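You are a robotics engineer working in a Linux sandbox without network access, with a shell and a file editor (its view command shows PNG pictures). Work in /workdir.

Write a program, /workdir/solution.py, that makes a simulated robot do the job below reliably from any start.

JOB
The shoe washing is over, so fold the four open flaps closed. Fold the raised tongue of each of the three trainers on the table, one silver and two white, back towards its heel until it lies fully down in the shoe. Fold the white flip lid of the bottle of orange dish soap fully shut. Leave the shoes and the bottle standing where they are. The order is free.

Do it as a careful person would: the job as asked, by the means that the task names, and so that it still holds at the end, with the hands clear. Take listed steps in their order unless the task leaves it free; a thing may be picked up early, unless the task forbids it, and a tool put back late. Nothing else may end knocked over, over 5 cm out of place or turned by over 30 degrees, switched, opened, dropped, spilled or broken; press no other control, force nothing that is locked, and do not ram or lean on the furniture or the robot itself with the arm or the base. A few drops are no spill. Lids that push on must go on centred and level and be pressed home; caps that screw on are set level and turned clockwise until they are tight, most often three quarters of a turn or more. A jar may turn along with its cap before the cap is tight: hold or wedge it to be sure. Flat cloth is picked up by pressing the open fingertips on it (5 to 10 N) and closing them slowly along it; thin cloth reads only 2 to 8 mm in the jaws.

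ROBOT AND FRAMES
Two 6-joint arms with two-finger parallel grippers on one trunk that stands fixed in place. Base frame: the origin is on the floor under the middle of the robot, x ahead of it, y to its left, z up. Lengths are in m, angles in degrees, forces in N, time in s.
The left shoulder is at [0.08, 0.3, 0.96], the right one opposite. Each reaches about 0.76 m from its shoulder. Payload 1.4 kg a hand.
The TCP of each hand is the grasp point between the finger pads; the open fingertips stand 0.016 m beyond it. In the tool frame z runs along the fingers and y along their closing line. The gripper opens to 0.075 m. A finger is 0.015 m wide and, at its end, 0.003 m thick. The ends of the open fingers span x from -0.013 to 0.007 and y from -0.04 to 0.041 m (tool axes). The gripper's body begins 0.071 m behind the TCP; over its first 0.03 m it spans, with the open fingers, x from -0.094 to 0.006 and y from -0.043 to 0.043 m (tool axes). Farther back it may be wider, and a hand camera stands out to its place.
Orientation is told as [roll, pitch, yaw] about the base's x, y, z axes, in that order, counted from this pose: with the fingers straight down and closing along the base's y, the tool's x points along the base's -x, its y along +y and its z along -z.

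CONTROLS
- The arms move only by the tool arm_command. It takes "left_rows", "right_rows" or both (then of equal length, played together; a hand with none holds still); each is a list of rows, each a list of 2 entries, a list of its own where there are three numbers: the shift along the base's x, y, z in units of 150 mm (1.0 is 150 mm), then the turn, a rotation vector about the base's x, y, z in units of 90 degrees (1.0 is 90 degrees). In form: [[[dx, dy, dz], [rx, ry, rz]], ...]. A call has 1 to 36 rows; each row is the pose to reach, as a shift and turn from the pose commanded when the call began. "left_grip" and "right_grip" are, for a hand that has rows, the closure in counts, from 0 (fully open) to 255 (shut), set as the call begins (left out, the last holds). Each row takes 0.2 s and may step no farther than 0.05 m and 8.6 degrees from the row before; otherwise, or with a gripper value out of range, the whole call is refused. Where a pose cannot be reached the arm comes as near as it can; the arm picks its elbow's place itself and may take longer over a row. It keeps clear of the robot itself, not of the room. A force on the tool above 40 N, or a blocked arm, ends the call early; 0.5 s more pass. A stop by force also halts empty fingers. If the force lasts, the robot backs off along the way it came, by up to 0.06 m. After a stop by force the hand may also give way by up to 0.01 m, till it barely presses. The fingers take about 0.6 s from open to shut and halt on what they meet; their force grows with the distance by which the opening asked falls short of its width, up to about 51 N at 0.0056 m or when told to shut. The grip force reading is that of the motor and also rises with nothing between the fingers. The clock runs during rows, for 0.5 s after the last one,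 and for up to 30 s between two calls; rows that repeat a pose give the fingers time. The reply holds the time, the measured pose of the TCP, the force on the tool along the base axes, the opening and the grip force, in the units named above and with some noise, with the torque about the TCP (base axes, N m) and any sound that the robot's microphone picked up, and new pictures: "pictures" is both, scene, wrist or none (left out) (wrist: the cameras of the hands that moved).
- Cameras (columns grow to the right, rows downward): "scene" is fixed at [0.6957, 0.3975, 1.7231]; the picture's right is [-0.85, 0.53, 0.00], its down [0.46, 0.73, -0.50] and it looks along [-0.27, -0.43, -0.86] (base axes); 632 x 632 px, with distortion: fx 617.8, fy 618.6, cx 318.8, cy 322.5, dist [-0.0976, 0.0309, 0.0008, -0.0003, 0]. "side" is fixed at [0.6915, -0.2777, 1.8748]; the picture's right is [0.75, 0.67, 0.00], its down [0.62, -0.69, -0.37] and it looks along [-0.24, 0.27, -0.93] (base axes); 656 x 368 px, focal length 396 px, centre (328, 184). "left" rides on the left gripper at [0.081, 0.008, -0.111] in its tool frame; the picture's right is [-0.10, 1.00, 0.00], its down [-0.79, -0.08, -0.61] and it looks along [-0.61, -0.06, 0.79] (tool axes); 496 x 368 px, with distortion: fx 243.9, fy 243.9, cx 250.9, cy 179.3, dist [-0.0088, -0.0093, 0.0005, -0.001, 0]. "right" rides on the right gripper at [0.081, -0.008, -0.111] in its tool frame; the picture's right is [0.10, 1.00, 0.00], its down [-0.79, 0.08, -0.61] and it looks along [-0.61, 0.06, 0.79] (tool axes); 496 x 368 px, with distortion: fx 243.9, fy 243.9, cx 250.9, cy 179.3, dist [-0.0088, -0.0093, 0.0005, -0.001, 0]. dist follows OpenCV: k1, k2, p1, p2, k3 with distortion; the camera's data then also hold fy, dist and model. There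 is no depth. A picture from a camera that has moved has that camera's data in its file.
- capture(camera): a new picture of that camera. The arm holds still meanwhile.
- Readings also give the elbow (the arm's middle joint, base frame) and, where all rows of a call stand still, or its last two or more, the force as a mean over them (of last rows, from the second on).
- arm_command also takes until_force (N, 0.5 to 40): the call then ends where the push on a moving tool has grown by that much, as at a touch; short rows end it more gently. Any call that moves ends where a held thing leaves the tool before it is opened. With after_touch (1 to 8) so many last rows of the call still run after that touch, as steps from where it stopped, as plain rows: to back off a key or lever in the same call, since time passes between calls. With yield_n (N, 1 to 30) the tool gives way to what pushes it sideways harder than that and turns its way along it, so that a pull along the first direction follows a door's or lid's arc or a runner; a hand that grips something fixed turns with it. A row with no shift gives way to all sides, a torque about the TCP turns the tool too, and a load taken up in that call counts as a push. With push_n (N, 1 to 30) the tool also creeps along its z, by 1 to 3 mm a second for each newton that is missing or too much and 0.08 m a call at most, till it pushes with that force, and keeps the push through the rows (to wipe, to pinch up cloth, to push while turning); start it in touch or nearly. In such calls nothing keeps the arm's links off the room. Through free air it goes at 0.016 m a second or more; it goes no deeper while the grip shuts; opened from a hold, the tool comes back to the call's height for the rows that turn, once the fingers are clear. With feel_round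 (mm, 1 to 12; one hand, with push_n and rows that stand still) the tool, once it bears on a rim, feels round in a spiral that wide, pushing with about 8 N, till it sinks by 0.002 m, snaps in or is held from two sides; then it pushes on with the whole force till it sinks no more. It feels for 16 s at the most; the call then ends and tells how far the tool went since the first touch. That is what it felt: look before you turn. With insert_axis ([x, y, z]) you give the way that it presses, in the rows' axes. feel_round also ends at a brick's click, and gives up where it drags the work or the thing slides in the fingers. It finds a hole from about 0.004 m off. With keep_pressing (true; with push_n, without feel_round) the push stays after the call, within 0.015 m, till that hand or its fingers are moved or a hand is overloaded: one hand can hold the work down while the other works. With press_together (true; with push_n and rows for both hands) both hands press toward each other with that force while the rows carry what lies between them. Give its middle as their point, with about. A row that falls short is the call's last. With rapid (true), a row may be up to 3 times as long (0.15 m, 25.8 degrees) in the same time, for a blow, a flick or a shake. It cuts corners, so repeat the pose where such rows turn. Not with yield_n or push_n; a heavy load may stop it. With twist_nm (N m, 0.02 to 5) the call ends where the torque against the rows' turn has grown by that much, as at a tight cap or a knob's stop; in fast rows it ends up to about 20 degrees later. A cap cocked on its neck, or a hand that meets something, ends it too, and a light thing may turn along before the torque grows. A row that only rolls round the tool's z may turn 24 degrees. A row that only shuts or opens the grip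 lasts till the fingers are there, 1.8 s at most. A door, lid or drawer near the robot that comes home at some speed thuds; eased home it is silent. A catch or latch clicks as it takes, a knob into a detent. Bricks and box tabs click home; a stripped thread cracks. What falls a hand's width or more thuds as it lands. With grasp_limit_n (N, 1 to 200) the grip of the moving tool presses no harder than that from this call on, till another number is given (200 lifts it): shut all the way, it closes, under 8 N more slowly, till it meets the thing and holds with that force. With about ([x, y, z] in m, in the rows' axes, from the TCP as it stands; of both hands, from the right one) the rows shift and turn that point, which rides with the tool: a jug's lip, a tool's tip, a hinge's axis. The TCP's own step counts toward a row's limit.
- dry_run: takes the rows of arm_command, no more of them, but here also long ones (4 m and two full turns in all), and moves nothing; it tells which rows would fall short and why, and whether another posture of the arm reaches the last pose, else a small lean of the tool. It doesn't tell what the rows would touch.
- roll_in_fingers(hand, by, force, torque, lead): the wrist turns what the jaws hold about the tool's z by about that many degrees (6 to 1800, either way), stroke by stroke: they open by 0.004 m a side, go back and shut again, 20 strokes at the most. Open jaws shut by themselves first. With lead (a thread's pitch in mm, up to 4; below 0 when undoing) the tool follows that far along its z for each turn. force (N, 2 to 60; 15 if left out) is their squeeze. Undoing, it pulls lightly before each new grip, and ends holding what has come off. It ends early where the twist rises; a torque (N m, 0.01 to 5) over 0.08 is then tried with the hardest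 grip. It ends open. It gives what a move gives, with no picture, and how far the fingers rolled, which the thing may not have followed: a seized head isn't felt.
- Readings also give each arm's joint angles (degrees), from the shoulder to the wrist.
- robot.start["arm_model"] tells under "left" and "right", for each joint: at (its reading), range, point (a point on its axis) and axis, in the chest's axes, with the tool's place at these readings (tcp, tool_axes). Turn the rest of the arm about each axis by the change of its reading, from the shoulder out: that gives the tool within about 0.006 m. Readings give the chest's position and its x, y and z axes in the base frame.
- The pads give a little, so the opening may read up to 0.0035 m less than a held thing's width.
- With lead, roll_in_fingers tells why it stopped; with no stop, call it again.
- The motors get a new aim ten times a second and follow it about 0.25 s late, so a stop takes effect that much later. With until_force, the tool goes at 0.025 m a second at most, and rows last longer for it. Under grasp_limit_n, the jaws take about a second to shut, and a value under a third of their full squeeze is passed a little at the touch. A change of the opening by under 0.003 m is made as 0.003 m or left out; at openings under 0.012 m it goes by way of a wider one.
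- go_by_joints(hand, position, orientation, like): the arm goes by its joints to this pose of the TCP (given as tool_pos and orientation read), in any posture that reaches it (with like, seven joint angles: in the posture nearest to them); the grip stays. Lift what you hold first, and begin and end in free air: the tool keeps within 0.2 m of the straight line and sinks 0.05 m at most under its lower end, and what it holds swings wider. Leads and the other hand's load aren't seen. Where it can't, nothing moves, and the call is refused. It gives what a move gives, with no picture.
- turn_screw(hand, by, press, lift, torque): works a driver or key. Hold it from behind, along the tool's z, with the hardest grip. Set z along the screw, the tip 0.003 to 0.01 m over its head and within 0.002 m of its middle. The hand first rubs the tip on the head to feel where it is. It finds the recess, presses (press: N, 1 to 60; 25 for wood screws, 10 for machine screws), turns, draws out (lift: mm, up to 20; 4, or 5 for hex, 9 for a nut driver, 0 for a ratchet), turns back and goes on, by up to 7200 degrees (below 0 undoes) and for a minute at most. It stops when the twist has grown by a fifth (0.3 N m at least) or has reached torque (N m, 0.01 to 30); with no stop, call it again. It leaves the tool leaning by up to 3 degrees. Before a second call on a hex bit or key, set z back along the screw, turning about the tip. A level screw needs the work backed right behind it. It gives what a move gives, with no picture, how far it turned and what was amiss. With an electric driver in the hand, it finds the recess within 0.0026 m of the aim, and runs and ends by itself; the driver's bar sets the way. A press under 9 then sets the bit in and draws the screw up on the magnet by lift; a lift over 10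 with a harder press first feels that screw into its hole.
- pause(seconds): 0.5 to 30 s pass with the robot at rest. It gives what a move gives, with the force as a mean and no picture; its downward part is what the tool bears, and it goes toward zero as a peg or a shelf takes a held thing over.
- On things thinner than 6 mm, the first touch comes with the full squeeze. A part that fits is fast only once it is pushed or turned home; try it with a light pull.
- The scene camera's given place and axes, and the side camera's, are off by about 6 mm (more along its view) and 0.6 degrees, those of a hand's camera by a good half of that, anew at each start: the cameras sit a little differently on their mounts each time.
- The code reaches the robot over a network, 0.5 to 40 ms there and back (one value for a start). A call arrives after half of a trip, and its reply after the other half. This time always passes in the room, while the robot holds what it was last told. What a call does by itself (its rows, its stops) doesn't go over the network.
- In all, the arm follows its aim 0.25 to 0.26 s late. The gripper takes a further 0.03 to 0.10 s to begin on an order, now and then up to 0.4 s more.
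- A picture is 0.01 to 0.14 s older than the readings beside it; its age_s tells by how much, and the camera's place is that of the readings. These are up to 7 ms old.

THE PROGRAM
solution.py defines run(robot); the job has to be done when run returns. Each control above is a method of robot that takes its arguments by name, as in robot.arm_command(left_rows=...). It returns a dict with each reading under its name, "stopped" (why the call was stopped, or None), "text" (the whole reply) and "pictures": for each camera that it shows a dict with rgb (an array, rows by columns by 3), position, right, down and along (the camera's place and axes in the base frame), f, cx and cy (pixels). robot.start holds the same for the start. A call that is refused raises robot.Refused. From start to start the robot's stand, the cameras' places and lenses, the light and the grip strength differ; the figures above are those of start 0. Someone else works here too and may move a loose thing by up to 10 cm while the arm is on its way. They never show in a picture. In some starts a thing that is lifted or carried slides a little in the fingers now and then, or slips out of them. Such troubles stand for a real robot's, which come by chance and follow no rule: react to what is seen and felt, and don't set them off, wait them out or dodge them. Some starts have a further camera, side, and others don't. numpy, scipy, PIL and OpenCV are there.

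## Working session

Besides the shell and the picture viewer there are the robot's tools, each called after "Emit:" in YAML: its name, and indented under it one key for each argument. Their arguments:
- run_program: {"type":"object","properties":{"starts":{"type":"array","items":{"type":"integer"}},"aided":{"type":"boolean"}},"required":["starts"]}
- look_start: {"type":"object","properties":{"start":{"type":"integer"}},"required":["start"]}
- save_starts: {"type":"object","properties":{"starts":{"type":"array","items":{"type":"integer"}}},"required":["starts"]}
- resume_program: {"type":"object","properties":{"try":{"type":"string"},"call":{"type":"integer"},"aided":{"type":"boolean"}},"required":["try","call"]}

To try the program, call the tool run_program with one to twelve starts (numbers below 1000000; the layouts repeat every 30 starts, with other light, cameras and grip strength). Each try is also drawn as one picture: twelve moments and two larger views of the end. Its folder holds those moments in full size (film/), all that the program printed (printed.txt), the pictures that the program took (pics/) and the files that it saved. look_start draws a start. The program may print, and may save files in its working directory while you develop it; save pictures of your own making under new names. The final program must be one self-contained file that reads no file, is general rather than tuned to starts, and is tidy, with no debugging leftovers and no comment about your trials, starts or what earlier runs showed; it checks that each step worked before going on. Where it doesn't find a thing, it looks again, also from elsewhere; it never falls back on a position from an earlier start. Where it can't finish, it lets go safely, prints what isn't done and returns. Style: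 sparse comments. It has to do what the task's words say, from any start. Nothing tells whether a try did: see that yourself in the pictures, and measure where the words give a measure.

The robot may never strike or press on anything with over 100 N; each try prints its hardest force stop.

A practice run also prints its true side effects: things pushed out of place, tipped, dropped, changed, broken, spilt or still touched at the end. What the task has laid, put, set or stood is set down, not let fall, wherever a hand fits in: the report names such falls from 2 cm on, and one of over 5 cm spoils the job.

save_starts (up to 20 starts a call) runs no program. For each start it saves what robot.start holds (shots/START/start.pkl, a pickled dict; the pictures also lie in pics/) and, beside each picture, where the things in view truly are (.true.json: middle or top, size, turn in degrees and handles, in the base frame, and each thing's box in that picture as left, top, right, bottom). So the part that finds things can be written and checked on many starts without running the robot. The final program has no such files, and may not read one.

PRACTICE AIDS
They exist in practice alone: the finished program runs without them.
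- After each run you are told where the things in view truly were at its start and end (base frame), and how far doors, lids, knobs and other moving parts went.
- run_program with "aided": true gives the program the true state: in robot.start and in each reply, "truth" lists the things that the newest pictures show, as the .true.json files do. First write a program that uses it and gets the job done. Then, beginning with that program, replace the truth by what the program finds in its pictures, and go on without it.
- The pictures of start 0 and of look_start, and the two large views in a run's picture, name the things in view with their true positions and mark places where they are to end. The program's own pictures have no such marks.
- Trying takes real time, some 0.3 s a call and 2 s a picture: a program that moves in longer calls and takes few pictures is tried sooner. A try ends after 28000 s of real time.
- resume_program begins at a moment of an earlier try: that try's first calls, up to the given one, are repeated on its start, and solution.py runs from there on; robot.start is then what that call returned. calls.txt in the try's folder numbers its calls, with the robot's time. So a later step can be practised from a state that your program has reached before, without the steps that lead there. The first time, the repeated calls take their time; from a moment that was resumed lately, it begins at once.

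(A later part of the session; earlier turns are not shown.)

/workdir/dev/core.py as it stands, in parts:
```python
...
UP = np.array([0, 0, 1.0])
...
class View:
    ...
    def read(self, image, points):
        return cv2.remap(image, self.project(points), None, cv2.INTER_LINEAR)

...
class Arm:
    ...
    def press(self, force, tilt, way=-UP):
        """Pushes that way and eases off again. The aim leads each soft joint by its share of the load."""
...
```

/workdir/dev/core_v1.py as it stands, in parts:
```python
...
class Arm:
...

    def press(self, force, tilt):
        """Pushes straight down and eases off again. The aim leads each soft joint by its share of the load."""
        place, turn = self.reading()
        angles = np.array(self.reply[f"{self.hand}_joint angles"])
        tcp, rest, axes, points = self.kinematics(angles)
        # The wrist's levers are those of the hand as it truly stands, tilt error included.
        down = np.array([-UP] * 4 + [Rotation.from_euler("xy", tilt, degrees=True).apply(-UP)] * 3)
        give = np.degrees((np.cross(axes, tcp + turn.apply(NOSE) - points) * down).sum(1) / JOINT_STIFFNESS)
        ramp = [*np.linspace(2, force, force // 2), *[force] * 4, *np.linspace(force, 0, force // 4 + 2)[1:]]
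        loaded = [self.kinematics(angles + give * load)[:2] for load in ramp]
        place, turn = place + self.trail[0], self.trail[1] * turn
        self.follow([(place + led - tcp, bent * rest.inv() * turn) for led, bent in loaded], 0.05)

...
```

```bash
cd /workdir/dev; wc -l core.py; cat core.py
```

```text
691 core.py
"""Folds down the tongues of three trainers and shuts the flip lid of a soap bottle.

Outline models are fitted to the pictures: roughly in the fixed cameras, then closely in the hand's camera.
"""
import cv2
import numpy as np
from scipy.spatial.transform import Rotation

TABLE = 0.72
FARTHEST = 0.74
UP = np.array([0, 0, 1.0])
# The lowest corner of the shut fingertips, in tool axes.
NOSE = np.array([0.005, 0, 0.015])
JOINT_STIFFNESS = np.array([80, 80, np.inf, 80, 10, 10, 10])

# A pose holds a thing's place at hinge height, its yaw, the camera's tilt error, and the flap's angle and length.
X, Y, Z, YAW, ROLL, PITCH, FLAP, STRETCH = range(8)
# How far off each entry may be: in a fixed camera, at a hand's first look, at its further looks.
ROUGH = np.array([0.01, 0.01, 0.004, 8, 0, 0, 10, 0.03])
FIRST = np.array([0.015, 0.015, 0.015, 4, 3, 3, 8, 0.03])
AGAIN = np.array([0.006, 0.006, 0.006, 2, 0.8, 0.8, 4, 0])

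# Half outlines of a trainer from toe to heel, in mm from the foot of its tongue: along, across, up.
SHOE_RINGS = [
    [(-68, 0, 14), (-62, 24, 11), (-37, 45, 5), (10, 52, 0), (50, 46, 0),
     (85, 43, 0), (125, 48, 0), (161, 40, 0), (184, 21, 1), (191, 0, 1)],
    [(-70, 0, 35), (-62, 23, 33), (-35, 44, 26), (10, 53, 19), (50, 49, 19),
     (85, 44, 23), (125, 44, 28), (157, 34, 33), (177, 17, 34), (184, 0, 34)],
    [(-57, 0, 46), (-48, 20, 45), (-24, 35, 45), (10, 39, 46), (50, 39, 51),
     (85, 39, 55), (125, 41, 55), (155, 32, 59), (169, 17, 60), (174, 0, 60)],
    [(-2, 0, 57), (-2, 12, 57), (-1, 23, 56), (20, 26, 61), (50, 28, 75),
     (76, 34, 89), (118, 38, 75), (147, 29, 94), (160, 15, 96), (163, 0, 95)],
    [(4, 0, 56), (4, 11, 56), (5, 21, 55), (20, 21, 61), (50, 21, 75),
     (76, 25, 88), (118, 26, 74), (142, 24, 93), (150, 11, 95), (152, 0, 94)],
]
# The folded tongue from its foot to its end: one edge and the middle line.
TONGUE_ROWS = [
    [(0, 25, 53), (0, 0, 56)], [(25, 30, 66), (22, 0, 74)], [(49, 35, 82), (45, 0, 90)],
    [(72, 35, 97), (68, 0, 105)], [(81, 34, 106), (82, 0, 113)], [(87, 18, 115), (88, 0, 116)],
]
# Rings of the bottle from its foot up, and of the shut lid: half width, half depth, height.
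BOTTLE_RINGS = [(37, 23, 1), (40.5, 26, 5), (41, 26.6, 120), (41.6, 26.6, 195), (39, 26.5, 206),
                (11, 11, 225), (16, 16, 226), (16, 16, 247.5), (0, 0, 247.5)]
LID_RINGS = [(0, 0, 248), (16, 16, 248), (16, 16, 256), (0, 0, 256)]
# An open finger, and what the shut gripper hides from its camera, in mm along the tool axes.
FINGER_ROWS = [[(6, 40.2, 16), (6, 37.5, 14), (-4, 37.5, 14)], [(6, 44, -7.5), (7, 37.5, -7.5), (-14, 37.5, 3.5)],
               [(6, 51, -26.5), (8, 37.5, -26.5), (-28.5, 37.5, -18.5)]]
GRIPPER_HULLS = [[(7, 5, 19), (7, 10, -8), (-30, 5, -15)], [(7, 10, -8), (7, 26, -50), (7, 30, -70)],
                 [(8, 52, -66), (8, 52, -100)]]
# How each surface counts on the colour cues: dark, like the cloth, orange.
TONES = {"ground": (-1, 1, -1), "sole": (0, -1, 0), "upper": (-0.5, -1, 0), "tongue": (-0.5, -1, 0),
         "opening": (3, 0, 0), "soap": (0, 0, 1.5), "glass": (0, 0, -1), "cap": (0, 0, -1), "bore": (0, 0, 0),
         "lid": (0, 0, 0), "finger": (0.3, 0, 0)}
SEE_THROUGH = ("ground", "glass")


class Model:
    """A triangle mesh made of sheets: rows of points, a tone for each band, and whether they are on the flap."""

    def __init__(self, sheets, hinge=(0, 0, 0), spine=(0, 0), yaws=(), stretches=(1,)):
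        self.hinge, self.spine = np.divide(hinge, 1000), np.divide(spine, 1000)
        self.yaws, self.stretches = yaws, stretches
        corners, tones = [], []
        for rows, bands, on_flap in sheets:
            g = np.dstack([np.divide(rows, 1000), np.full(np.shape(rows)[:2], on_flap)])
            for i, tone in enumerate(bands):
                for j in range(g.shape[1] - 1):
                    corners += [(g[i, j], g[i, j + 1], g[i + 1, j + 1]), (g[i, j], g[i + 1, j + 1], g[i + 1, j])]
                    tones += [tone, tone]
        corners = np.round(np.reshape(corners, (-1, 4)), 6) + 0.0
        self.points, index = np.unique(corners, axis=0, return_inverse=True)
        faces = index.reshape(-1, 3)
        whole = (faces != np.roll(faces, 1, 1)).all(1)
        self.faces, self.tones = faces[whole], np.array(tones)[whole]
        self.colours = np.array([TONES[tone] for tone in self.tones], float)
        self.clear = np.isin(self.tones, SEE_THROUGH)
        sides = {}
        for k, face in enumerate(self.faces):
            if self.tones[k] != "ground":
                for a, b in zip(face, np.roll(face, 1)):
                    sides.setdefault((min(a, b), max(a, b)), []).append(k)
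        self.edges = np.array(list(sides))
        self.beside = np.array([(faces[0], faces[-1]) for faces in sides.values()])

    def place(self, points, poses, view):
        """Where model points appear to the view at each of the poses, as [pose, point, xyz]."""
        poses = np.atleast_2d(poses)
        tilt = Rotation.from_euler("xy", poses[:, ROLL:FLAP], degrees=True)
        turn = (tilt * Rotation.from_euler("z", poses[:, [YAW]], degrees=True)).as_matrix()
        flap = Rotation.from_euler("y", -poses[:, [FLAP]], degrees=True).as_matrix()
        flap[:, :, ::2] *= poses[:, STRETCH, None, None]
        local = points[:, :3] - self.hinge
        local = np.where(points[:, 3:] > 0.5, local @ flap.transpose(0, 2, 1), local) + self.hinge * (1, 1, 0)
        return local @ turn.transpose(0, 2, 1) + (tilt.apply(poses[:, :3] - view.pivot) + view.pivot)[:, None]

    def samples(self, pose, view, count=300, anywhere=False):
        """The visible outlines and surfaces at this pose, as model points with weights on the cue maps."""
        world = self.place(self.points, pose, view)[0]
        pixels = view.project(world)
        rays = (world - view.position)[self.faces]
        facing = np.linalg.det(rays)
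        evenly = (np.arange(count) + 0.5) / count

        one, two = self.beside.T
        edges = self.edges[(one == two) | (facing[one] * facing[two] < 0) | (self.tones[one] != self.tones[two])]
        span = pixels[edges[:, 1]] - pixels[edges[:, 0]]
        reach = np.r_[0, np.cumsum(np.linalg.norm(span, axis=1))]
        k, part = np.divmod(np.interp(evenly * reach[-1], reach, np.arange(len(reach))), 1)
        k, part = k.astype(int), part[:, None]
        outline = self.points[edges[k, 0]] * (1 - part) + self.points[edges[k, 1]] * part
        twice = 2 * np.arctan2(span[k, 0], -span[k, 1])
        weights = np.c_[np.cos(twice), np.sin(twice), np.zeros((count, 3))]

        a, b = (pixels[self.faces[:, i]] - pixels[self.faces[:, 0]] for i in (1, 2))
        area = np.cumsum(abs(a[:, 0] * b[:, 1] - a[:, 1] * b[:, 0]) * self.colours.any(1))
        k = np.searchsorted(area, evenly * area[-1])
        mix = np.random.default_rng(0).dirichlet([1, 1, 1], count)
        points = np.vstack([outline, np.einsum("nc,ncd->nd", mix, self.points[self.faces[k]])])
        weights = np.vstack([weights, np.c_[np.zeros((count, 2)), self.colours[k]]])

        world = self.place(points, pose, view)[0]
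        sight = world - view.position
        share = sight @ np.linalg.inv(rays[~self.clear & (abs(facing) > 1e-12)])
        behind = share.sum(2) > 1 + 0.003 / np.linalg.norm(sight, axis=1)
        seen = ~((share.min(2) > 1e-4) & (behind | np.r_[np.zeros(count, bool), self.clear[k]])).any(0)
        if not anywhere:
            seen &= view.read(view.free, world[None])[0] > 0.5
        for half in slice(count), slice(count, None):
            weights[half] /= max(seen[half].sum(), count / 5)
        return points[seen], weights[seen]

    def overlap(self, poses, other):
        """Whether things at the poses would stand in the one at the other pose."""
        along = np.linspace(*self.spine, 5)[:, None]
        ours, theirs = (p[:, None, :3] + along * heading(p)[:, None] for p in map(np.atleast_2d, (poses, other)))
        return np.linalg.norm((ours[:, :, None] - theirs)[..., :2], axis=3).min((1, 2)) < 0.065


def heading(pose):
    """The level direction in which a flap shuts."""
    yaw = np.radians(pose[..., YAW])
    return np.stack([np.cos(yaw), np.sin(yaw), np.zeros_like(yaw)], -1)


def mirrored(half):
    half = np.array(half, float)
    return np.concatenate([half, half[..., -2::-1, :] * (1, -1, 1)], -2)


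def ovals(rings, sides=20):
    turn = np.linspace(0, 2 * np.pi, sides + 1)
    return np.array([np.c_[a * np.cos(turn), b * np.sin(turn), np.full(sides + 1, z)] for a, b, z in rings])


def shoe_model():
    rings = mirrored(SHOE_RINGS)
    ground = [(rings[0] - (58, 0, 0)) * (a, b, 0) + (58, 0, 0) for a, b in ((1.3, 1.7), (1.08, 1.2))]
    return Model([(ground, ["ground"], 0),
                  ([*rings, rings[-1] * (1, 0, 1)], ["sole", "upper", "upper", "upper", "opening"], 0),
                  (mirrored(TONGUE_ROWS), ["tongue"] * 5, 1)],
                 hinge=(0, 0, 57), spine=(-30, 150), yaws=range(-60, 61, 10), stretches=(1, 1.2))


def bottle_model():
    level = BOTTLE_RINGS[2]
    return Model([(ovals([(75, 60, 0), (48, 33, 0)]), ["ground"], 0),
                  (ovals([level, (0, 0, level[2])]), ["soap"], 0),
                  (ovals(BOTTLE_RINGS), ["soap", "soap", "glass", "glass", "glass", "cap", "cap", "bore"], 0),
                  (ovals(LID_RINGS), ["bore", "lid", "lid"], 1)],
                 hinge=(-19, 0, 248), yaws=range(-180, 180, 30))


SHOE, BOTTLE = shoe_model(), bottle_model()
FINGERS = Model([(np.multiply(FINGER_ROWS, (1, side, 1)), ["finger"] * 2, 0) for side in (1, -1)])


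class View:
    """A picture with its camera, as maps of edge direction and colour cues. Its tilt error turns about the pivot."""

    def __init__(self, picture, pivot=0.0, shift=0.0):
        self.picture, self.pivot = picture, pivot
        self.position = np.add(picture["position"], shift)
        self.axes = np.array([picture["right"], picture["down"], picture["along"]])
        self.rgb = cv2.GaussianBlur(picture["rgb"].astype(np.float32), (0, 0), 0.8)
        self.free = np.ones(self.rgb.shape[:2], np.float32)
        self.maps = {}

    def project(self, points):
        camera = self.picture
        q = ((points - self.position) @ self.axes.T).astype(np.float32)
        depth = np.maximum(q[..., 2], 0.01)
        x, y = q[..., 0] / depth, q[..., 1] / depth
        k1, k2, p1, p2, k3 = map(float, camera.get("dist", np.zeros(5)))
        r = np.minimum(x * x + y * y, 2)
        gain = 1 + r * (k1 + r * (k2 + r * k3))
        u = (x * gain + 2 * p1 * x * y + p2 * (r + 2 * x * x)) * camera["f"] + camera["cx"]
        v = (y * gain + 2 * p2 * x * y + p1 * (r + 2 * y * y)) * camera.get("fy", camera["f"]) + camera["cy"]
        return np.stack([u, v], -1).astype(np.float32)

    def read(self, image, points):
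        return cv2.remap(image, self.project(points), None, cv2.INTER_LINEAR)

    def hide(self, points):
        cv2.fillConvexPoly(self.free, cv2.convexHull(self.project(points).astype(np.int32)), 0)

    def pixels(self, length, pose):
        return length * self.picture["f"] / np.linalg.norm(pose[:3] - self.position)

    def cues(self, blur):
        if not self.maps:
            self.maps[0] = np.dstack([*self.edge_cues(), *self.colour_cues()]) * self.free[..., None]
        if blur not in self.maps:
            gain = np.float32([np.hypot(1, blur)] * 2 + [1] * 3)
            self.maps[blur] = cv2.GaussianBlur(self.maps[0], (0, 0), blur) * gain
        return self.maps[blur]

    def edge_cues(self):
        log = np.log(self.rgb + 20)
        grey = log.mean(2, keepdims=True)
        channels = np.dstack([grey, cv2.GaussianBlur(log - grey, (0, 0), 0.7) * 1.5])
        gx, gy = (cv2.Scharr(channels, -1, *order, scale=1 / 32) for order in ((1, 0), (0, 1)))
        xx, yy, xy = ((a * b).sum(2) for a, b in ((gx, gx), (gy, gy), (gx, gy)))
        slope = np.sqrt(xx + yy) + 1e-6
        ridge = slope / cv2.dilate(slope, np.ones((3, 3)))
        gain = ridge ** 3 / (slope * (slope + 0.025))
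        return (xx - yy) * gain, 2 * xy * gain

    def colour_cues(self):
        """Colours are taken relative to the tablecloth, the bluer half of what shows on the table."""
        log = np.log(cv2.GaussianBlur(self.rgb, (0, 0), 0.8) + 5)
        x, y = np.meshgrid(np.linspace(0.35, 0.8, 60), np.linspace(-0.55, 0.55, 120))
        top = self.read(log * self.free[..., None], np.dstack([x, y, np.full(x.shape, TABLE)])).reshape(-1, 3)
        top = top[top.min(1) > 3.5]
        blue = top[:, 2] - top[:, 0]
        cloth = np.median(top[blue >= np.median(blue)], 0) if len(top) else np.full(3, 5.0)
        r, g, b = np.moveaxis(log - cloth.astype(np.float32), 2, 0)
        dark = np.clip(-(r + g + b) / 3 - 0.4, 0, 0.7) / 0.7
        like_cloth = np.clip(1 - np.hypot(r - b, r + b - 2 * g) / 0.12, -0.5, 0.5)
        orange = np.clip(np.minimum(r - g - 0.1, g - b - 0.1) / 0.15, 0, 1) * (r - g < 0.8) * (1 - dark)
        return dark, like_cloth, orange


def scores(model, view, poses, samples, blur):
    points, weights = samples
    if not len(points):
        return np.zeros(len(np.atleast_2d(poses)))
    return np.einsum("pnc,nc->p", view.read(view.cues(blur), model.place(points, poses, view)), weights)


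def rate(model, view, pose):
    return scores(model, view, pose, model.samples(pose, view), 0.7)[0]


def rate_flap(model, view, pose, blur=1.0):
    """How well the flap's own outline lies on edges."""
    points, weights = model.samples(pose, view, 500)
    own = (points[:, 3] > 0.5) & weights[:, :2].any(1)
    weights = weights[own] / (np.linalg.norm(weights[own], axis=1, keepdims=True) * (own.sum() + 5))
    return scores(model, view, pose, (points[own], weights), blur)[0]


def refine(model, view, pose, guess, spread, widths):
    """Draws the outline onto the edges within each width of it, by Gauss-Newton steps."""
    steps = np.array([1e-3] * 3 + [0.5] * 4 + [0.01])
    for width in widths:
        points, weights = model.samples(pose, view)
        outline = weights[:, :2].any(1)
        if outline.sum() < 20:
            break
        twice = np.arctan2(weights[outline, 1], weights[outline, 0])
        normal, direction = (np.c_[np.cos(angle), np.sin(angle)] for angle in (twice / 2, twice))
        offsets = np.arange(-2.5 * width, 2.5 * width + 0.1, 0.5)
        for _ in range(4):
            pixels = view.project(model.place(points[outline], np.vstack([pose, pose + np.diag(steps)]), view))
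            slope = np.einsum("pnc,nc->np", pixels[1:] - pixels[0], normal) / steps * spread
            across = np.float32(pixels[0][:, None] + offsets[:, None] * normal[:, None])
            edge = np.einsum("nsc,nc->ns", cv2.remap(view.cues(0), across, None, cv2.INTER_LINEAR)[..., :2], direction)
            edge = np.clip(edge, 0, 1) ** 2 * np.exp(-0.5 * (offsets / width) ** 2)
            mass = edge.sum(1) + 1e-9
            pull = slope.T * mass / (mass + 0.3) * 0.3 / width ** 2
            drift = (pose - guess) / np.maximum(spread, 1e-9)
< truncated lines 284-391 >
...:
        """How far the camera sits from its given place, in tool axes, judged by the open fingers."""
        place, turn = self.reading()
        axes = turn.inv().as_matrix()
        in_tool = {name: axes @ picture[name] for name in ("right", "down", "along")}
        view = View({**picture, **in_tool, "position": axes @ (picture["position"] - place)})
        pose, value = fit(FINGERS, view, np.eye(8)[STRETCH], np.r_[[0.004] * 3, np.zeros(5)])
        return -pose[:3] if value > 0.15 else np.zeros(3)

    def view(self):
        picture = self.robot.capture(camera=self.hand)["pictures"][self.hand]
        place, turn = self.reading()
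        view = View(picture, self.nose(), turn.apply(self.mount))
        for half in GRIPPER_HULLS:
            view.hide(place + turn.apply(np.vstack([half, np.multiply(half, (1, -1, 1))]) / 1000))
        return view

    def rows(self, poses):
        start, facing = self.aim
        rows = [[((place - start) / 0.15).tolist(), ((turn * facing.inv()).as_rotvec(degrees=True) / 90).tolist()]
                for place, turn in poses]
        return {f"{self.hand}_rows": rows}

    def reaches(self, points, turn):
        reply = self.robot.dry_run(**self.rows([(point - turn.apply(NOSE), turn) for point in points]))
        return "fall short" not in reply["text"]

    def follow(self, poses, step):
        path = [self.aim]
        for place, turn in poses:
            start, facing = path[-1]
            swing = (turn * facing.inv()).as_rotvec(degrees=True)
            count = max(1, int(np.ceil(max(np.linalg.norm(place - start) / step, np.linalg.norm(swing) / 7))))
            path += [(start + (place - start) * k, Rotation.from_rotvec(swing * k, degrees=True) * facing)
                     for k in np.arange(1, count + 1) / count]
        for first in range(1, len(path), 36):
            batch = path[first:first + 36]
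            self.reply = self.robot.arm_command(**self.rows(batch), **{f"{self.hand}_grip": 255})
            self.clicked |= "click" in str(self.reply.get("heard"))
            self.aim = batch[-1]
            if self.reply["stopped"]:
                self.aim = self.reading()
                raise Setback(f"the {self.hand} arm was stopped")
            if "out of reach" in self.reply["text"] and np.linalg.norm(self.aimed_nose() - self.nose()) > 0.04:
                self.aim = self.reading()
                raise Setback(f"the {self.hand} arm fell short")

    def move(self, points, turn=None, step=0.03):
        turn = self.aim[1] if turn is None else turn
        self.follow([(point - turn.apply(NOSE), turn) for point in points], step)

    def steer(self, points, step=0.01):
        """As move, allowing for how far the arm trails its aim."""
        trail = self.aimed_nose() - self.nose()
        self.move([point + trail for point in points], step=step)

    def lift(self, height, turn=None, step=0.01):
        self.move([self.aimed_nose() + height * UP], turn, step)

    def sink(self, point, step):
        """One step down, drawing the fingertip towards the point's plumb line."""
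        self.move([self.aimed_nose() + np.r_[0.7 * (point - self.nose())[:2], -step]], step=0.004)

    def settle(self, point):
        """Comes down to the point in small steps, which the joints follow without sticking."""
        for _ in range(15):
            above = self.nose()[Z] - point[Z]
            if above < 0.002:
                break
            self.sink(point, min(above, 0.004))

    def lower(self, point, leeway, step):
        """Feels straight down till the fingertip bears on something, within the leeway of the point's height."""
        place, turn = self.reading()
        self.trail = self.aim[0] - place, self.aim[1] * turn.inv()
        free = self.nose()[Z] - self.aimed_nose()[Z]
        while self.nose()[Z] > point[Z] - leeway:
            self.sink(point, step)
            held = self.nose()[Z] - self.aimed_nose()[Z] - free
            if held > 2.5 * step and self.nose()[Z] < point[Z] + leeway / 2 or held > 0.02:
                return
        raise Setback("nothing was felt under the fingertip")

    def kinematics(self, angles):
        """The tool pose in the chest's axes at these joint angles, and each joint's axis and a point on it."""
        model = self.robot.start["arm_model"][self.hand]
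        turn, shift, axes, points = Rotation.identity(), np.zeros(3), [], []
        for axis, point, at, angle in zip(model["axis"], model["point"], model["at"], angles):
            axes.append(turn.apply(axis))
            points.append(turn.apply(point) + shift)
            turn = turn * Rotation.from_rotvec(np.multiply(axis, angle - at), degrees=True)
            shift = points[-1] - turn.apply(point)
        return turn.apply(model["tcp"]) + shift, turn, np.array(axes), np.array(points)

    def press(self, force, tilt, way=-UP):
        """Pushes that way and eases off again. The aim leads each soft joint by its share of the load."""
        place, turn = self.reading()
        angles = np.array(self.reply[f"{self.hand}_joint angles"])
        tcp, rest, axes, points = self.kinematics(angles)
        # The wrist's levers are those of the hand as it truly stands, tilt error included.
        ways = np.array([way] * 4 + [Rotation.from_euler("xy", tilt, degrees=True).apply(way)] * 3)
        give = np.degrees((np.cross(axes, tcp + turn.apply(NOSE) - points) * ways).sum(1) / JOINT_STIFFNESS)
        ramp = force * np.array([0.08, 0.18, 0.3, 0.44, 0.58, 0.72, 0.86, 1, 1, 0.85, 0.7, 0.55, 0.4, 0.25, 0.1, 0])
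        loaded = [self.kinematics(angles + give * load)[:2] for load in ramp]
        place, turn = place + self.trail[0], self.trail[1] * turn
        try:
            self.follow([(place + led - tcp, bent * rest.inv() * turn) for led, bent in loaded], 0.049)
        except Setback:
            # The jolt of a catch that takes can trip the force limit.
            if not self.clicked:
                raise

    def park(self):
        """Lifts the hand and draws it back to beside the table's near edge."""
        for _ in range(3):
            try:
                self.lift(max(0.04, TABLE + 0.2 - self.nose()[Z]), step=0.02)
                self.move([gateway(self.nose()[Y]), self.berth], leaning(36))
            except (Setback, self.robot.Refused):
                continue
            if np.linalg.norm(self.aimed_nose() - self.nose()) > 0.015:
                self.aim = self.reading()
            return


class Job:
    def __init__(self, robot):
        self.robot = robot
        self.arms = [Arm(robot, "left"), Arm(robot, "right")]
        self.lid_heading = np.zeros(3)

    def fixed_views(self):
        names = [name for name in ("scene", "side") if name in self.robot.start["pictures"]]
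        return [View(self.robot.capture(camera=name)["pictures"][name]) for name in names]

    def viewpoints(self, near):
        """The fixed cameras' views, then the hands' from above the table's near edge."""
        yield self.fixed_views(), ROUGH
        for y in [0.2, -0.2, 0.4, -0.4, 0.05] if near is None else [near[Y] + 0.08, near[Y] - 0.08]:
            arm = self.arms[int(y < 0)]
            try:
                arm.move([gateway(y)], leaning(15))
                views = [arm.view()]
            except (Setback, self.robot.Refused):
                views = []
            arm.park()
            yield views, FIRST

    def spot(self, model, views, spread, count, near, others):
        """The poses and ratings of what the views show of the model, the best first."""
        found = [fit_any_flap(model, view, guess, spread, 2) for view in views
                 for guess in search(model, view, count + 1, near)]
        least = 0.5 if spread is ROUGH else 0.6
        return [(pose, value) for pose, value in sorted(found, key=lambda sighting: -sighting[1])
                if value > least and not any(model.overlap(pose, other)[0] for other in others)]

    def find(self, model, count=1, near=None, others=()):
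        """The poses of up to so many things, looking from further places while some are missing."""
        sightings, poses = [], []
        for views, spread in self.viewpoints(near):
            sightings += self.spot(model, views, spread, count, near, others)
            poses = []
            for pose, _ in sorted(sightings, key=lambda sighting: -sighting[1]):
                if not any(model.overlap(pose, kept)[0] for kept in poses):
                    poses.append(np.r_[pose[:ROLL], 0, 0, pose[FLAP:]])
            if len(poses) >= count:
                break
        return poses[:count]

    def approach(self, model, pose, others, lookout, farthest, leans):
        """Brings a hand to the lookout in a posture that reaches all the work, then checks the thing's place."""
        arms = sorted(self.arms, key=lambda arm: -arm.side * pose[Y])
        choices = ((arm, leaning(lean, yaw * arm.side)) for arm in arms for yaw in (0, -25, 25) for lean in leans)
        for arm, turn in choices:
            if arm.reaches([gateway(lookout[Y]), lookout, farthest], turn):
                break
        else:
            raise Setback("it is out of reach")
        arm.move([gateway(lookout[Y]), lookout], turn)
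        seen = self.spot(model, self.fixed_views(), ROUGH, 1, pose, others)
        if seen:
            if np.linalg.norm((seen[0][0] - pose)[:2]) > 0.035:
                raise Setback("it was moved")
            pose[:2] = seen[0][0][:2]
        return arm

    def sight(self, arm, model, guess, spread, fitter=fit, least=0.2):
        view = arm.view()
        pose, value = fitter(model, view, guess, spread, 6)
        if value < least or np.linalg.norm((pose - guess)[:3]) > 3 * spread[X]:
            raise Setback("the hand's camera didn't show it where expected")
        return pose, view

    def fold_tongue(self, pose, others):
        def at(along, up):
            return pose[:3] + along * heading(pose) + up * UP

        cramped = max(0.0, gateway(0)[X] + 0.005 - at(-0.16, 0)[X])
        lookout = at(-0.16 + cramped, 0.08 + cramped)
        arm = self.approach(SHOE, pose, others, lookout, at(0.095, 0.07), (50, 60, 70, 78))
        pose, _ = self.sight(arm, SHOE, pose, FIRST, fit_any_flap, 0.35)
        lookout = arm.aimed_nose()
        arc = [at(0.085 * np.cos(a), 0.085 * np.sin(a)) for a in np.radians([125, 105, 85, 70])]
        arm.steer([at(-0.11, 0.07), *arc, at(0.064, 0.07)])
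        arm.lower(at(0.066, 0.047), 0.03, 0.005)
        arm.press(8, pose[ROLL:FLAP])
        arm.move([arm.aimed_nose() + 0.04 * UP, at(-0.02, 0.11), lookout], step=0.02)
        pose[FLAP] = 0
        pose, _ = self.sight(arm, SHOE, pose, AGAIN, fit_any_flap, 0.35)
        pose[ROLL:FLAP] = 0
        from_above = [seen[FLAP] for seen, _ in self.spot(SHOE, self.fixed_views(), ROUGH, 1, pose, others)]
        if pose[FLAP] > 12 or min(from_above, default=0) > 30:
            raise Setback("the tongue still stands up")

    def shut_lid(self, pose, others):
        def at(along, up, back=0.0, outward=0.0):
            return pose[:3] + along * heading(pose) + (-back, outward * np.sign(pose[Y]), up)

        # Once the lid is folded over, the pictures no longer tell which side its hinge is on.
        if heading(pose) @ self.lid_heading < 0:
            pose[YAW] += 180
        leans = 36, 39, 43, 50, 58, 66
        arm = self.approach(BOTTLE, pose, others, at(0, 0.11, 0.15, 0.07), at(0, 0.035, -0.015), leans)
        pose[FLAP:] = 80, 1
        pose, _ = self.sight(arm, BOTTLE, pose, FIRST * [1, 1, 1, 2, 1, 1, 1, 0], fit_any_flap, 0.3)
        arm.steer([at(0, 0.06, 0.05, 0.05)], 0.02)
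        pose, _ = self.sight(arm, BOTTLE, pose, AGAIN, fit_any_flap)
        arm.clicked = False
        raised = pose[FLAP] > 12
        if raised:
            self.lid_heading = heading(pose)
            arm.steer([at(-0.054, 0.06), at(-0.054, 0.036)], 0.02)
            pose, _ = self.sight(arm, BOTTLE, pose, AGAIN)
            arm.settle(at(-0.054, 0.024))
            arm.steer([at(-0.009, 0.024), at(0.001, 0.02)], 0.004)
            arm.lower(at(0.001, 0.01), 0.01, 0.003)
            arm.lift(0.03)
            pose[FLAP] = 6
        arm.steer([at(0.011, 0.038)])
        pose, view = self.sight(arm, BOTTLE, pose, AGAIN, fit_any_flap)
        if pose[FLAP] > 15:
            raise Setback("the lid didn't fold over")
        if raised or lid_gap(view, pose) > 0.1:
            self.snap(arm, at(0.011, 0.011), pose[ROLL:FLAP])
        arm.steer([at(0, 0.04, 0.01)], 0.02)
        pose[FLAP] = 2
        pose, view = self.sight(arm, BOTTLE, pose, AGAIN, least=0.15)
        if pose[FLAP] > 12 or lid_gap(view, pose) > 0.2:
            raise Setback("the lid hasn't snapped home")

    def snap(self, arm, point, tilt):
        """Sets the fingertip on the point and presses, harder each time, till a catch clicks."""
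        turn = arm.aim[1]
        for force in 14, 20, 25, 30, 35, 40:
            arm.settle(point + 0.011 * UP)
            arm.lower(point, 0.01, 0.003)
            if not arm.clicked:
                arm.press(force, tilt)
            if arm.nose()[Z] < point[Z] - 0.007 and not arm.clicked:
                raise Setback("the fingertip slipped off the lid")
            arm.lift(0.022, turn)
            if arm.clicked:
                return

    def close(self, model, pose, others):
        """Shuts one flap, in a few tries. Gives the thing's last pose and what is still amiss, if anything."""
        amiss = None
        for _ in range(5):
            seen = self.find(model, near=pose, others=others) or self.find(model, others=others)
            if not seen:
                return pose, "it can't be found any more"
            pose, amiss = seen[0], None
            try:
                (self.fold_tongue if model is SHOE else self.shut_lid)(pose.copy(), others)
            except (Setback, self.robot.Refused) as setback:
                amiss = str(setback)
            self.park()
            if amiss is None:
                break
        return pose, amiss

    def park(self):
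        for arm in self.arms:
            if np.linalg.norm(arm.nose() - arm.berth) > 0.04:
                arm.park()

    def do(self):
        """Shuts all the flaps. Gives what is left undone."""
        self.park()
        left_over = []
        for model, name, count in (SHOE, "trainer's tongue", 3), (BOTTLE, "bottle's lid", 1):
            poses = self.find(model, count)
            left_over += [f"a {name}: not found"] * (count - len(poses))
            for k in range(len(poses)):
                poses[k], amiss = self.close(model, poses[k], poses[:k] + poses[k + 1:])
                if amiss:
                    left_over.append(f"the {name} at y = {poses[k][Y]:.2f}: {amiss}")
        return left_over


def run(robot):
    left_over = Job(robot).do()
    print("Not done: " + "; ".join(left_over) if left_over else "All four flaps are shut.")
```

```bash
cd /workdir/dev; cat build.sh; cat hook.py; ls ../runs | tail -20
```

```text
#!/bin/bash
# build.sh [lid] [noside]
cd /workdir/dev; cat core.py hook.py > ../solution.py
for a in "$@"; do
 [ $a = lid ] && sed -i 's/_LID_ONLY=False/_LID_ONLY=True/' ../solution.py
 [ $a = noside ] && sed -i "s/_DROP=()/_DROP=('side',)/" ../solution.py
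 [ $a = nofixed ] && sed -i "s/_DROP=()/_DROP=('side','scene')/" ../solution.py
done; python3 -m py_compile ../solution.py; rm -rf ../__pycache__

# ---- development hook
import pickle,time,traceback
_LOG=[];_T={};_TXT=[];_run=run
def _say(*a): _TXT.append(' '.join(str(x) for x in a))
def _f(p): return '[%s]'%' '.join(['%.0f'%(x*1000) for x in p[:3]]+['%.1f'%x for x in p[3:7]]+['%.2f'%x for x in p[7:]])
class _R:
    def __init__(s,r):
        s.r=r;s.start=dict(r.start);s.Refused=r.Refused;s.t=0
        s.start['pictures']={k:v for k,v in r.start['pictures'].items() if k not in _DROP}
        s.note(r.start)
    def note(s,rep):
        for x in rep.get('truth') or []:
            o=_T.get(x['name'])
            if o and 'size' in x and np.linalg.norm(np.subtract(x['centre'],o['centre']))>.004: _say('MOVED',x['name'],o['centre'],x['centre'],o['yaw'],x['yaw'])
            _T[x['name']]=x
        s.t=rep.get('time_s',s.t)
        if rep.get('stopped') or 'short' in rep.get('text','') or rep.get('heard'): _say('  REPLY',rep.get('stopped'),rep.get('heard'),[l[:200] for l in rep['text'].split('\n') if 'short' in l])
        return rep
    def __getattr__(s,n): return lambda **k:s.note(getattr(s.r,n)(**k))
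_DROP=();_LID_ONLY=False
def _wrap(cls,name,after):
    f=getattr(cls,name)
    def g(s,*a,**k):
        try: r=f(s,*a,**k)
        except Setback as e:
            if name in('fold_tongue','shut_lid'): _say('SETBACK',name,e)
            raise
        after(s,r,*a,**k);return r
    setattr(cls,name,g)
def _near(pose,model):
    c=[t for n,t in _T.items() if 'pivot' in t and ('lid' in n)==(model is BOTTLE)]
    return min(c,key=lambda t:np.linalg.norm(t['pivot']-pose[:3])) if c else None
def _sight(s,arm,model,guess,spread,fitter=fit,least=0.2):
    v=arm.view();t0=time.process_time();pose,value=fitter(model,v,guess,spread,6);t=_near(pose,model)
    _LOG.append(dict(kind='sight',model='S' if model is SHOE else 'B',pic=v.picture,pivot=v.pivot,shift=v.position-v.picture['position'],free=v.free.astype('u1'),guess=guess.copy(),spread=spread,pose=pose.copy(),value=value,fitter=fitter.__name__,truth=t))
    _say('sight',len(_LOG)-1,arm.hand[0],_f(pose),'d',_f(pose-guess),'v%.2f'%value,'true',t and t['now'],'t%.0f'%s.robot.t,'gap %.2f'%lid_gap(v,pose) if model is BOTTLE else '')
    if value<least or np.linalg.norm((pose - guess)[:3]) > 3 * spread[X]: raise Setback("the hand's camera didn't show it where expected")
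    return pose,v
if hasattr(Job,'sight'): Job.sight=_sight
def _spot(s,r,model,views,spread,count,near,others):
    _LOG.append(dict(kind='spot',model='S' if model is SHOE else 'B',pics=[v.picture for v in views],near=near,found=r,truth=dict(_T)))
    _say('spot',len(_LOG)-1,*['%s %.2f'%(_f(p),v) for p,v in sorted(r,key=lambda x:-x[1])[:2*count]])
_wrap(Job,'spot',_spot)
_mm=lambda v:np.round(np.array(v)*1000,1).tolist()
_H=[]
_wrap(Arm,'follow',lambda s,*a:_H.append((s.nose(),s.aimed_nose())))
_lo=Arm.lower
def _lower(s,point,*a):
    n=len(_H)-1
    try: _lo(s,point,*a)
    finally: _say('  lower: nose-point',_mm((s.nose()-point)),'lag',_mm(s.nose()-s.aimed_nose()),'z/lag',*['%.0f/%.0f'%((p-point)[2]*1000,(p-q)[2]*1000) for p,q in _H[n:]])
Arm.lower=_lower
_se=Arm.settle
def _settle(s,point,*a):
    n=len(_H)-1;_se(s,point,*a);_say('  settle',*['%s/%s'%(np.round((p-point)*1000).astype(int).tolist(),np.round((q-point)*1000).astype(int).tolist()) for p,q in _H[n:]])
Arm.settle=_settle
_pr=Arm.press
def _press(s,f,t):
    p=s.nose();ln=lambda r:'%.1f'%np.degrees(np.arctan2(r.apply(UP)[0],-r.apply(UP)[2]));l0=ln(s.reading()[1]),ln(s.aim[1])
    try: _pr(s,f,t)
    finally: _say('  press',f,'lean',*l0,ln(s.reading()[1]),'crept',_mm(s.nose()-p),s.clicked)
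Arm.press=_press
_wrap(Arm,'measure_mount',lambda s,r,p:_say('mount',_mm(r)))
_wrap(Job,'approach',lambda s,r,*a:_say('posture',r.hand,np.round(r.aim[1].apply(UP),2)))
_wrap(Job,'fold_tongue',lambda *a:0);_wrap(Job,'shut_lid',lambda *a:0)
if _LID_ONLY:
    def _do(s):
        s.park();p=s.find(BOTTLE);return [str(s.close(BOTTLE,p[0],[])[1])]
    Job.do=_do
def run(robot):
    r=_R(robot)
    try: _run(r)
    except Exception: print(traceback.format_exc()[-900:])
    open('log.txt','w').write('\n'.join(_TXT)+'\n');pickle.dump(_LOG,open('log.pkl','wb'))
    print('t%.0f cpu%.0f'%(r.t,time.process_time()),[l for l in _TXT if l.startswith(('SETBACK','MOVED'))],[l.split()[1] for l in _TXT if l.startswith('  press') and l.endswith('True')])
015_start13
015_start14
015_start16
015_start7
015_start8
015_start9
016_start17
016_start18
016_start19
017_start16
017_start18
018_start18
019_start16
019_start18
020_start18
021_start18
022_start16
022_start18
022_start2
022_start7
```

```bash
cd /workdir/dev; sed -n 282,395p core.py
```

```text
            pose = pose + spread * np.linalg.solve(pull @ slope + np.eye(8), pull @ (edge @ offsets / mass) - drift)
    return pose


def fit(model, view, guess, spread, tries=4):
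    """The pose near the guess that suits the picture best, and its rating."""
    samples = model.samples(guess, view)
    if len(samples[0]) < 40:
        return guess, 0.0
    blur = float(np.clip(np.round(view.pixels(spread[X], guess) / 4), 1, 4))
    draws = np.random.default_rng(0).standard_normal((3000, 8)) * [1.2, 1.2, 1.2, 0.5, 0.7, 0.7, 0.7, 0]
    values = scores(model, view, guess + draws * spread, samples, blur) - 0.003 * (draws ** 2).sum(1)
    found = []
    for draw in draws[np.argsort(-values)[:tries]]:
        pose = refine(model, view, guess + draw * spread, guess, spread, (1.3 * blur + 1, 0.6 * blur + 1, 1.2))
        found.append((pose, rate(model, view, pose)))
    return max(found, key=lambda f: f[1] - 0.002 * (((f[0] - guess) / np.maximum(spread, 1e-9)) ** 2).sum())


def fit_any_flap(model, view, guess, spread, tries=4):
    """As fit, for a flap at any angle, and for a bottle with a raised lid either way round."""
    pose, _ = fit(model, view, guess, spread, tries)
    swings = [(0, angle) for angle in range(0, 121, 5)]
    if model is BOTTLE:
        swings += [(180, angle) for angle in range(30, 121, 5)]
    stretches = model.stretches if spread[STRETCH] else [pose[STRETCH]]
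    swung = [np.r_[pose[:3], pose[YAW] + flip, pose[ROLL:FLAP], angle, stretch]
             for flip, angle in swings for stretch in stretches]
    best = max(swung, key=lambda p: rate(model, view, p) + rate_flap(model, view, p))
    guess = np.r_[guess[:3], guess[YAW] + best[YAW] - pose[YAW], guess[ROLL:FLAP], best[FLAP:]]
    if abs(best - pose).max() > 15:
        best = fit(model, view, guess, spread, tries)[0]
    pose = refine(model, view, best, guess, spread, (2, 1.2))
    return pose, rate(model, view, pose)


def search(model, view, count, near=None):
    """The likeliest places for the model on the table, or within a hand's length of a pose."""
    half = 0.09 if near is None else 0.125
    middles = np.mgrid[0.38:0.8:0.19, -0.475:0.5:0.19].reshape(2, -1).T if near is None else [near[:2]]
    cell = np.pad(np.mgrid[-half:half + 0.005:0.012, -half:half + 0.005:0.012].reshape(2, -1).T, ((0, 0), (0, 6)))
    poses, values = [], []
    for x, y in middles:
        for yaw in model.yaws:
            middle = np.array([x, y, TABLE + model.hinge[2], yaw, 0, 0, 80, 1])
            if near is not None:
                middle[FLAP:] = near[FLAP:]
            blur = float(np.clip(np.round(view.pixels(0.005, middle)), 2, 4))
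            poses.append(middle + cell)
            values.append(scores(model, view, poses[-1], model.samples(middle, view, 120, anywhere=True), blur))
    poses = np.vstack(poses)[np.argsort(-np.concatenate(values))]
    poses, found = poses[poses[:, X] < FARTHEST], []
    while len(poses) and len(found) < count:
        found.append(poses[0])
        poses = poses[~model.overlap(poses, poses[0])]
    return found


def lid_gap(view, pose):
    """How dark the seam under the lid is on the side away from its hinge: near 0 when it has snapped home."""
    facing = np.arctan2(*(view.position - pose[:3])[[Y, X]]) - np.radians(pose[YAW])
    around = np.linspace(-1.0, 1.0, 21) + facing
    around = np.sort(around[np.argsort(-np.cos(around))[:10]])
    around, height = np.meshgrid(around, np.linspace(0.242, 0.254, 25))
    points = np.dstack([0.016 * np.cos(around), 0.016 * np.sin(around), height, 0 * height]).reshape(-1, 4)
    grey = view.read(view.rgb.mean(2), BOTTLE.place(points, pose, view)).reshape(height.shape)
    return 1 - np.median(grey[4:-4].min(0) / np.minimum(grey[:6].max(0), grey[-6:].max(0)))


class Setback(Exception):
    """A step didn't work, so the thing has to be found and tried anew."""


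def leaning(lean, yaw=0.0):
    """The tool's turn with the fingers leaning forward from straight down by so many degrees."""
    return Rotation.from_euler("yz", [180 - lean, yaw], degrees=True)


def gateway(y):
    """The place above the table's near edge from which things at this y are approached."""
    return np.array([0.31, y, TABLE + 0.32])


class Arm:
    """One arm, steered by the tip of its shut fingers. A tool pose is the TCP's place and the tool's turn."""

    def __init__(self, robot, hand):
        self.robot, self.hand = robot, hand
        self.side = 1 if hand == "left" else -1
        self.berth = gateway(0.48 * self.side)
        self.reply = robot.start
        self.aim = self.reading()
        self.trail = np.zeros(3), Rotation.identity()
        self.clicked = False
        self.mount = self.measure_mount(robot.start["pictures"][hand])

    def reading(self):
        turn = Rotation.from_euler("xyz", self.reply[f"{self.hand}_orientation"], degrees=True)
        return np.array(self.reply[f"{self.hand}_tool_pos"]), turn * leaning(0)

    def nose(self):
        place, turn = self.reading()
        return place + turn.apply(NOSE)

    def aimed_nose(self):
        return self.aim[0] + self.aim[1].apply(NOSE)

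    def measure_mount(self, picture):
        """How far the camera sits from its given place, in tool axes, judged by the open fingers."""
        place, turn = self.reading()
        axes = turn.inv().as_matrix()
        in_tool = {name: axes @ picture[name] for name in ("right", "down", "along")}
        view = View({**picture, **in_tool, "position": axes @ (picture["position"] - place)})
        pose, value = fit(FINGERS, view, np.eye(8)[STRETCH], np.r_[[0.004] * 3, np.zeros(5)])
```

```bash
cd /workdir/dev; python3 - <<'E'
s=open('core.py').read()
s=s.replace('''    def press(self, force, tilt, way=-UP):
        """Pushes that way and eases off again. The aim leads each soft joint by its share of the load."""''','''    def press(self, force, tilt):
        """Pushes straight down and eases off again. The aim leads each soft joint by its share of the load."""''')
s=s.replace('''        ways = np.array([way] * 4 + [Rotation.from_euler("xy", tilt, degrees=True).apply(way)] * 3)''','''        ways = -np.array([UP] * 4 + [Rotation.from_euler("xy", tilt, degrees=True).apply(UP)] * 3)''')
s=s.replace('''        ramp = force * np.array([0.08, 0.18, 0.3, 0.44, 0.58, 0.72, 0.86, 1, 1, 0.85, 0.7, 0.55, 0.4, 0.25, 0.1, 0])
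''','''        ramp = [*np.linspace(2, force, force // 2), *[force] * 3, *np.linspace(force, 0, force // 4 + 2)[1:]]
''')
s=s.replace("for force in 14, 20, 25, 30, 35, 40:","for force in 14, 20, 25, 29, 33, 36:")
open('core.py','w').write(s)
E
python3 -c "
for f in (8,14,20,25,29,33,36): print(f,f//2+3+f//4+1)"
./build.sh lid
```

```text
8 10
14 14
20 19
25 22
29 25
33 28
36 31
```

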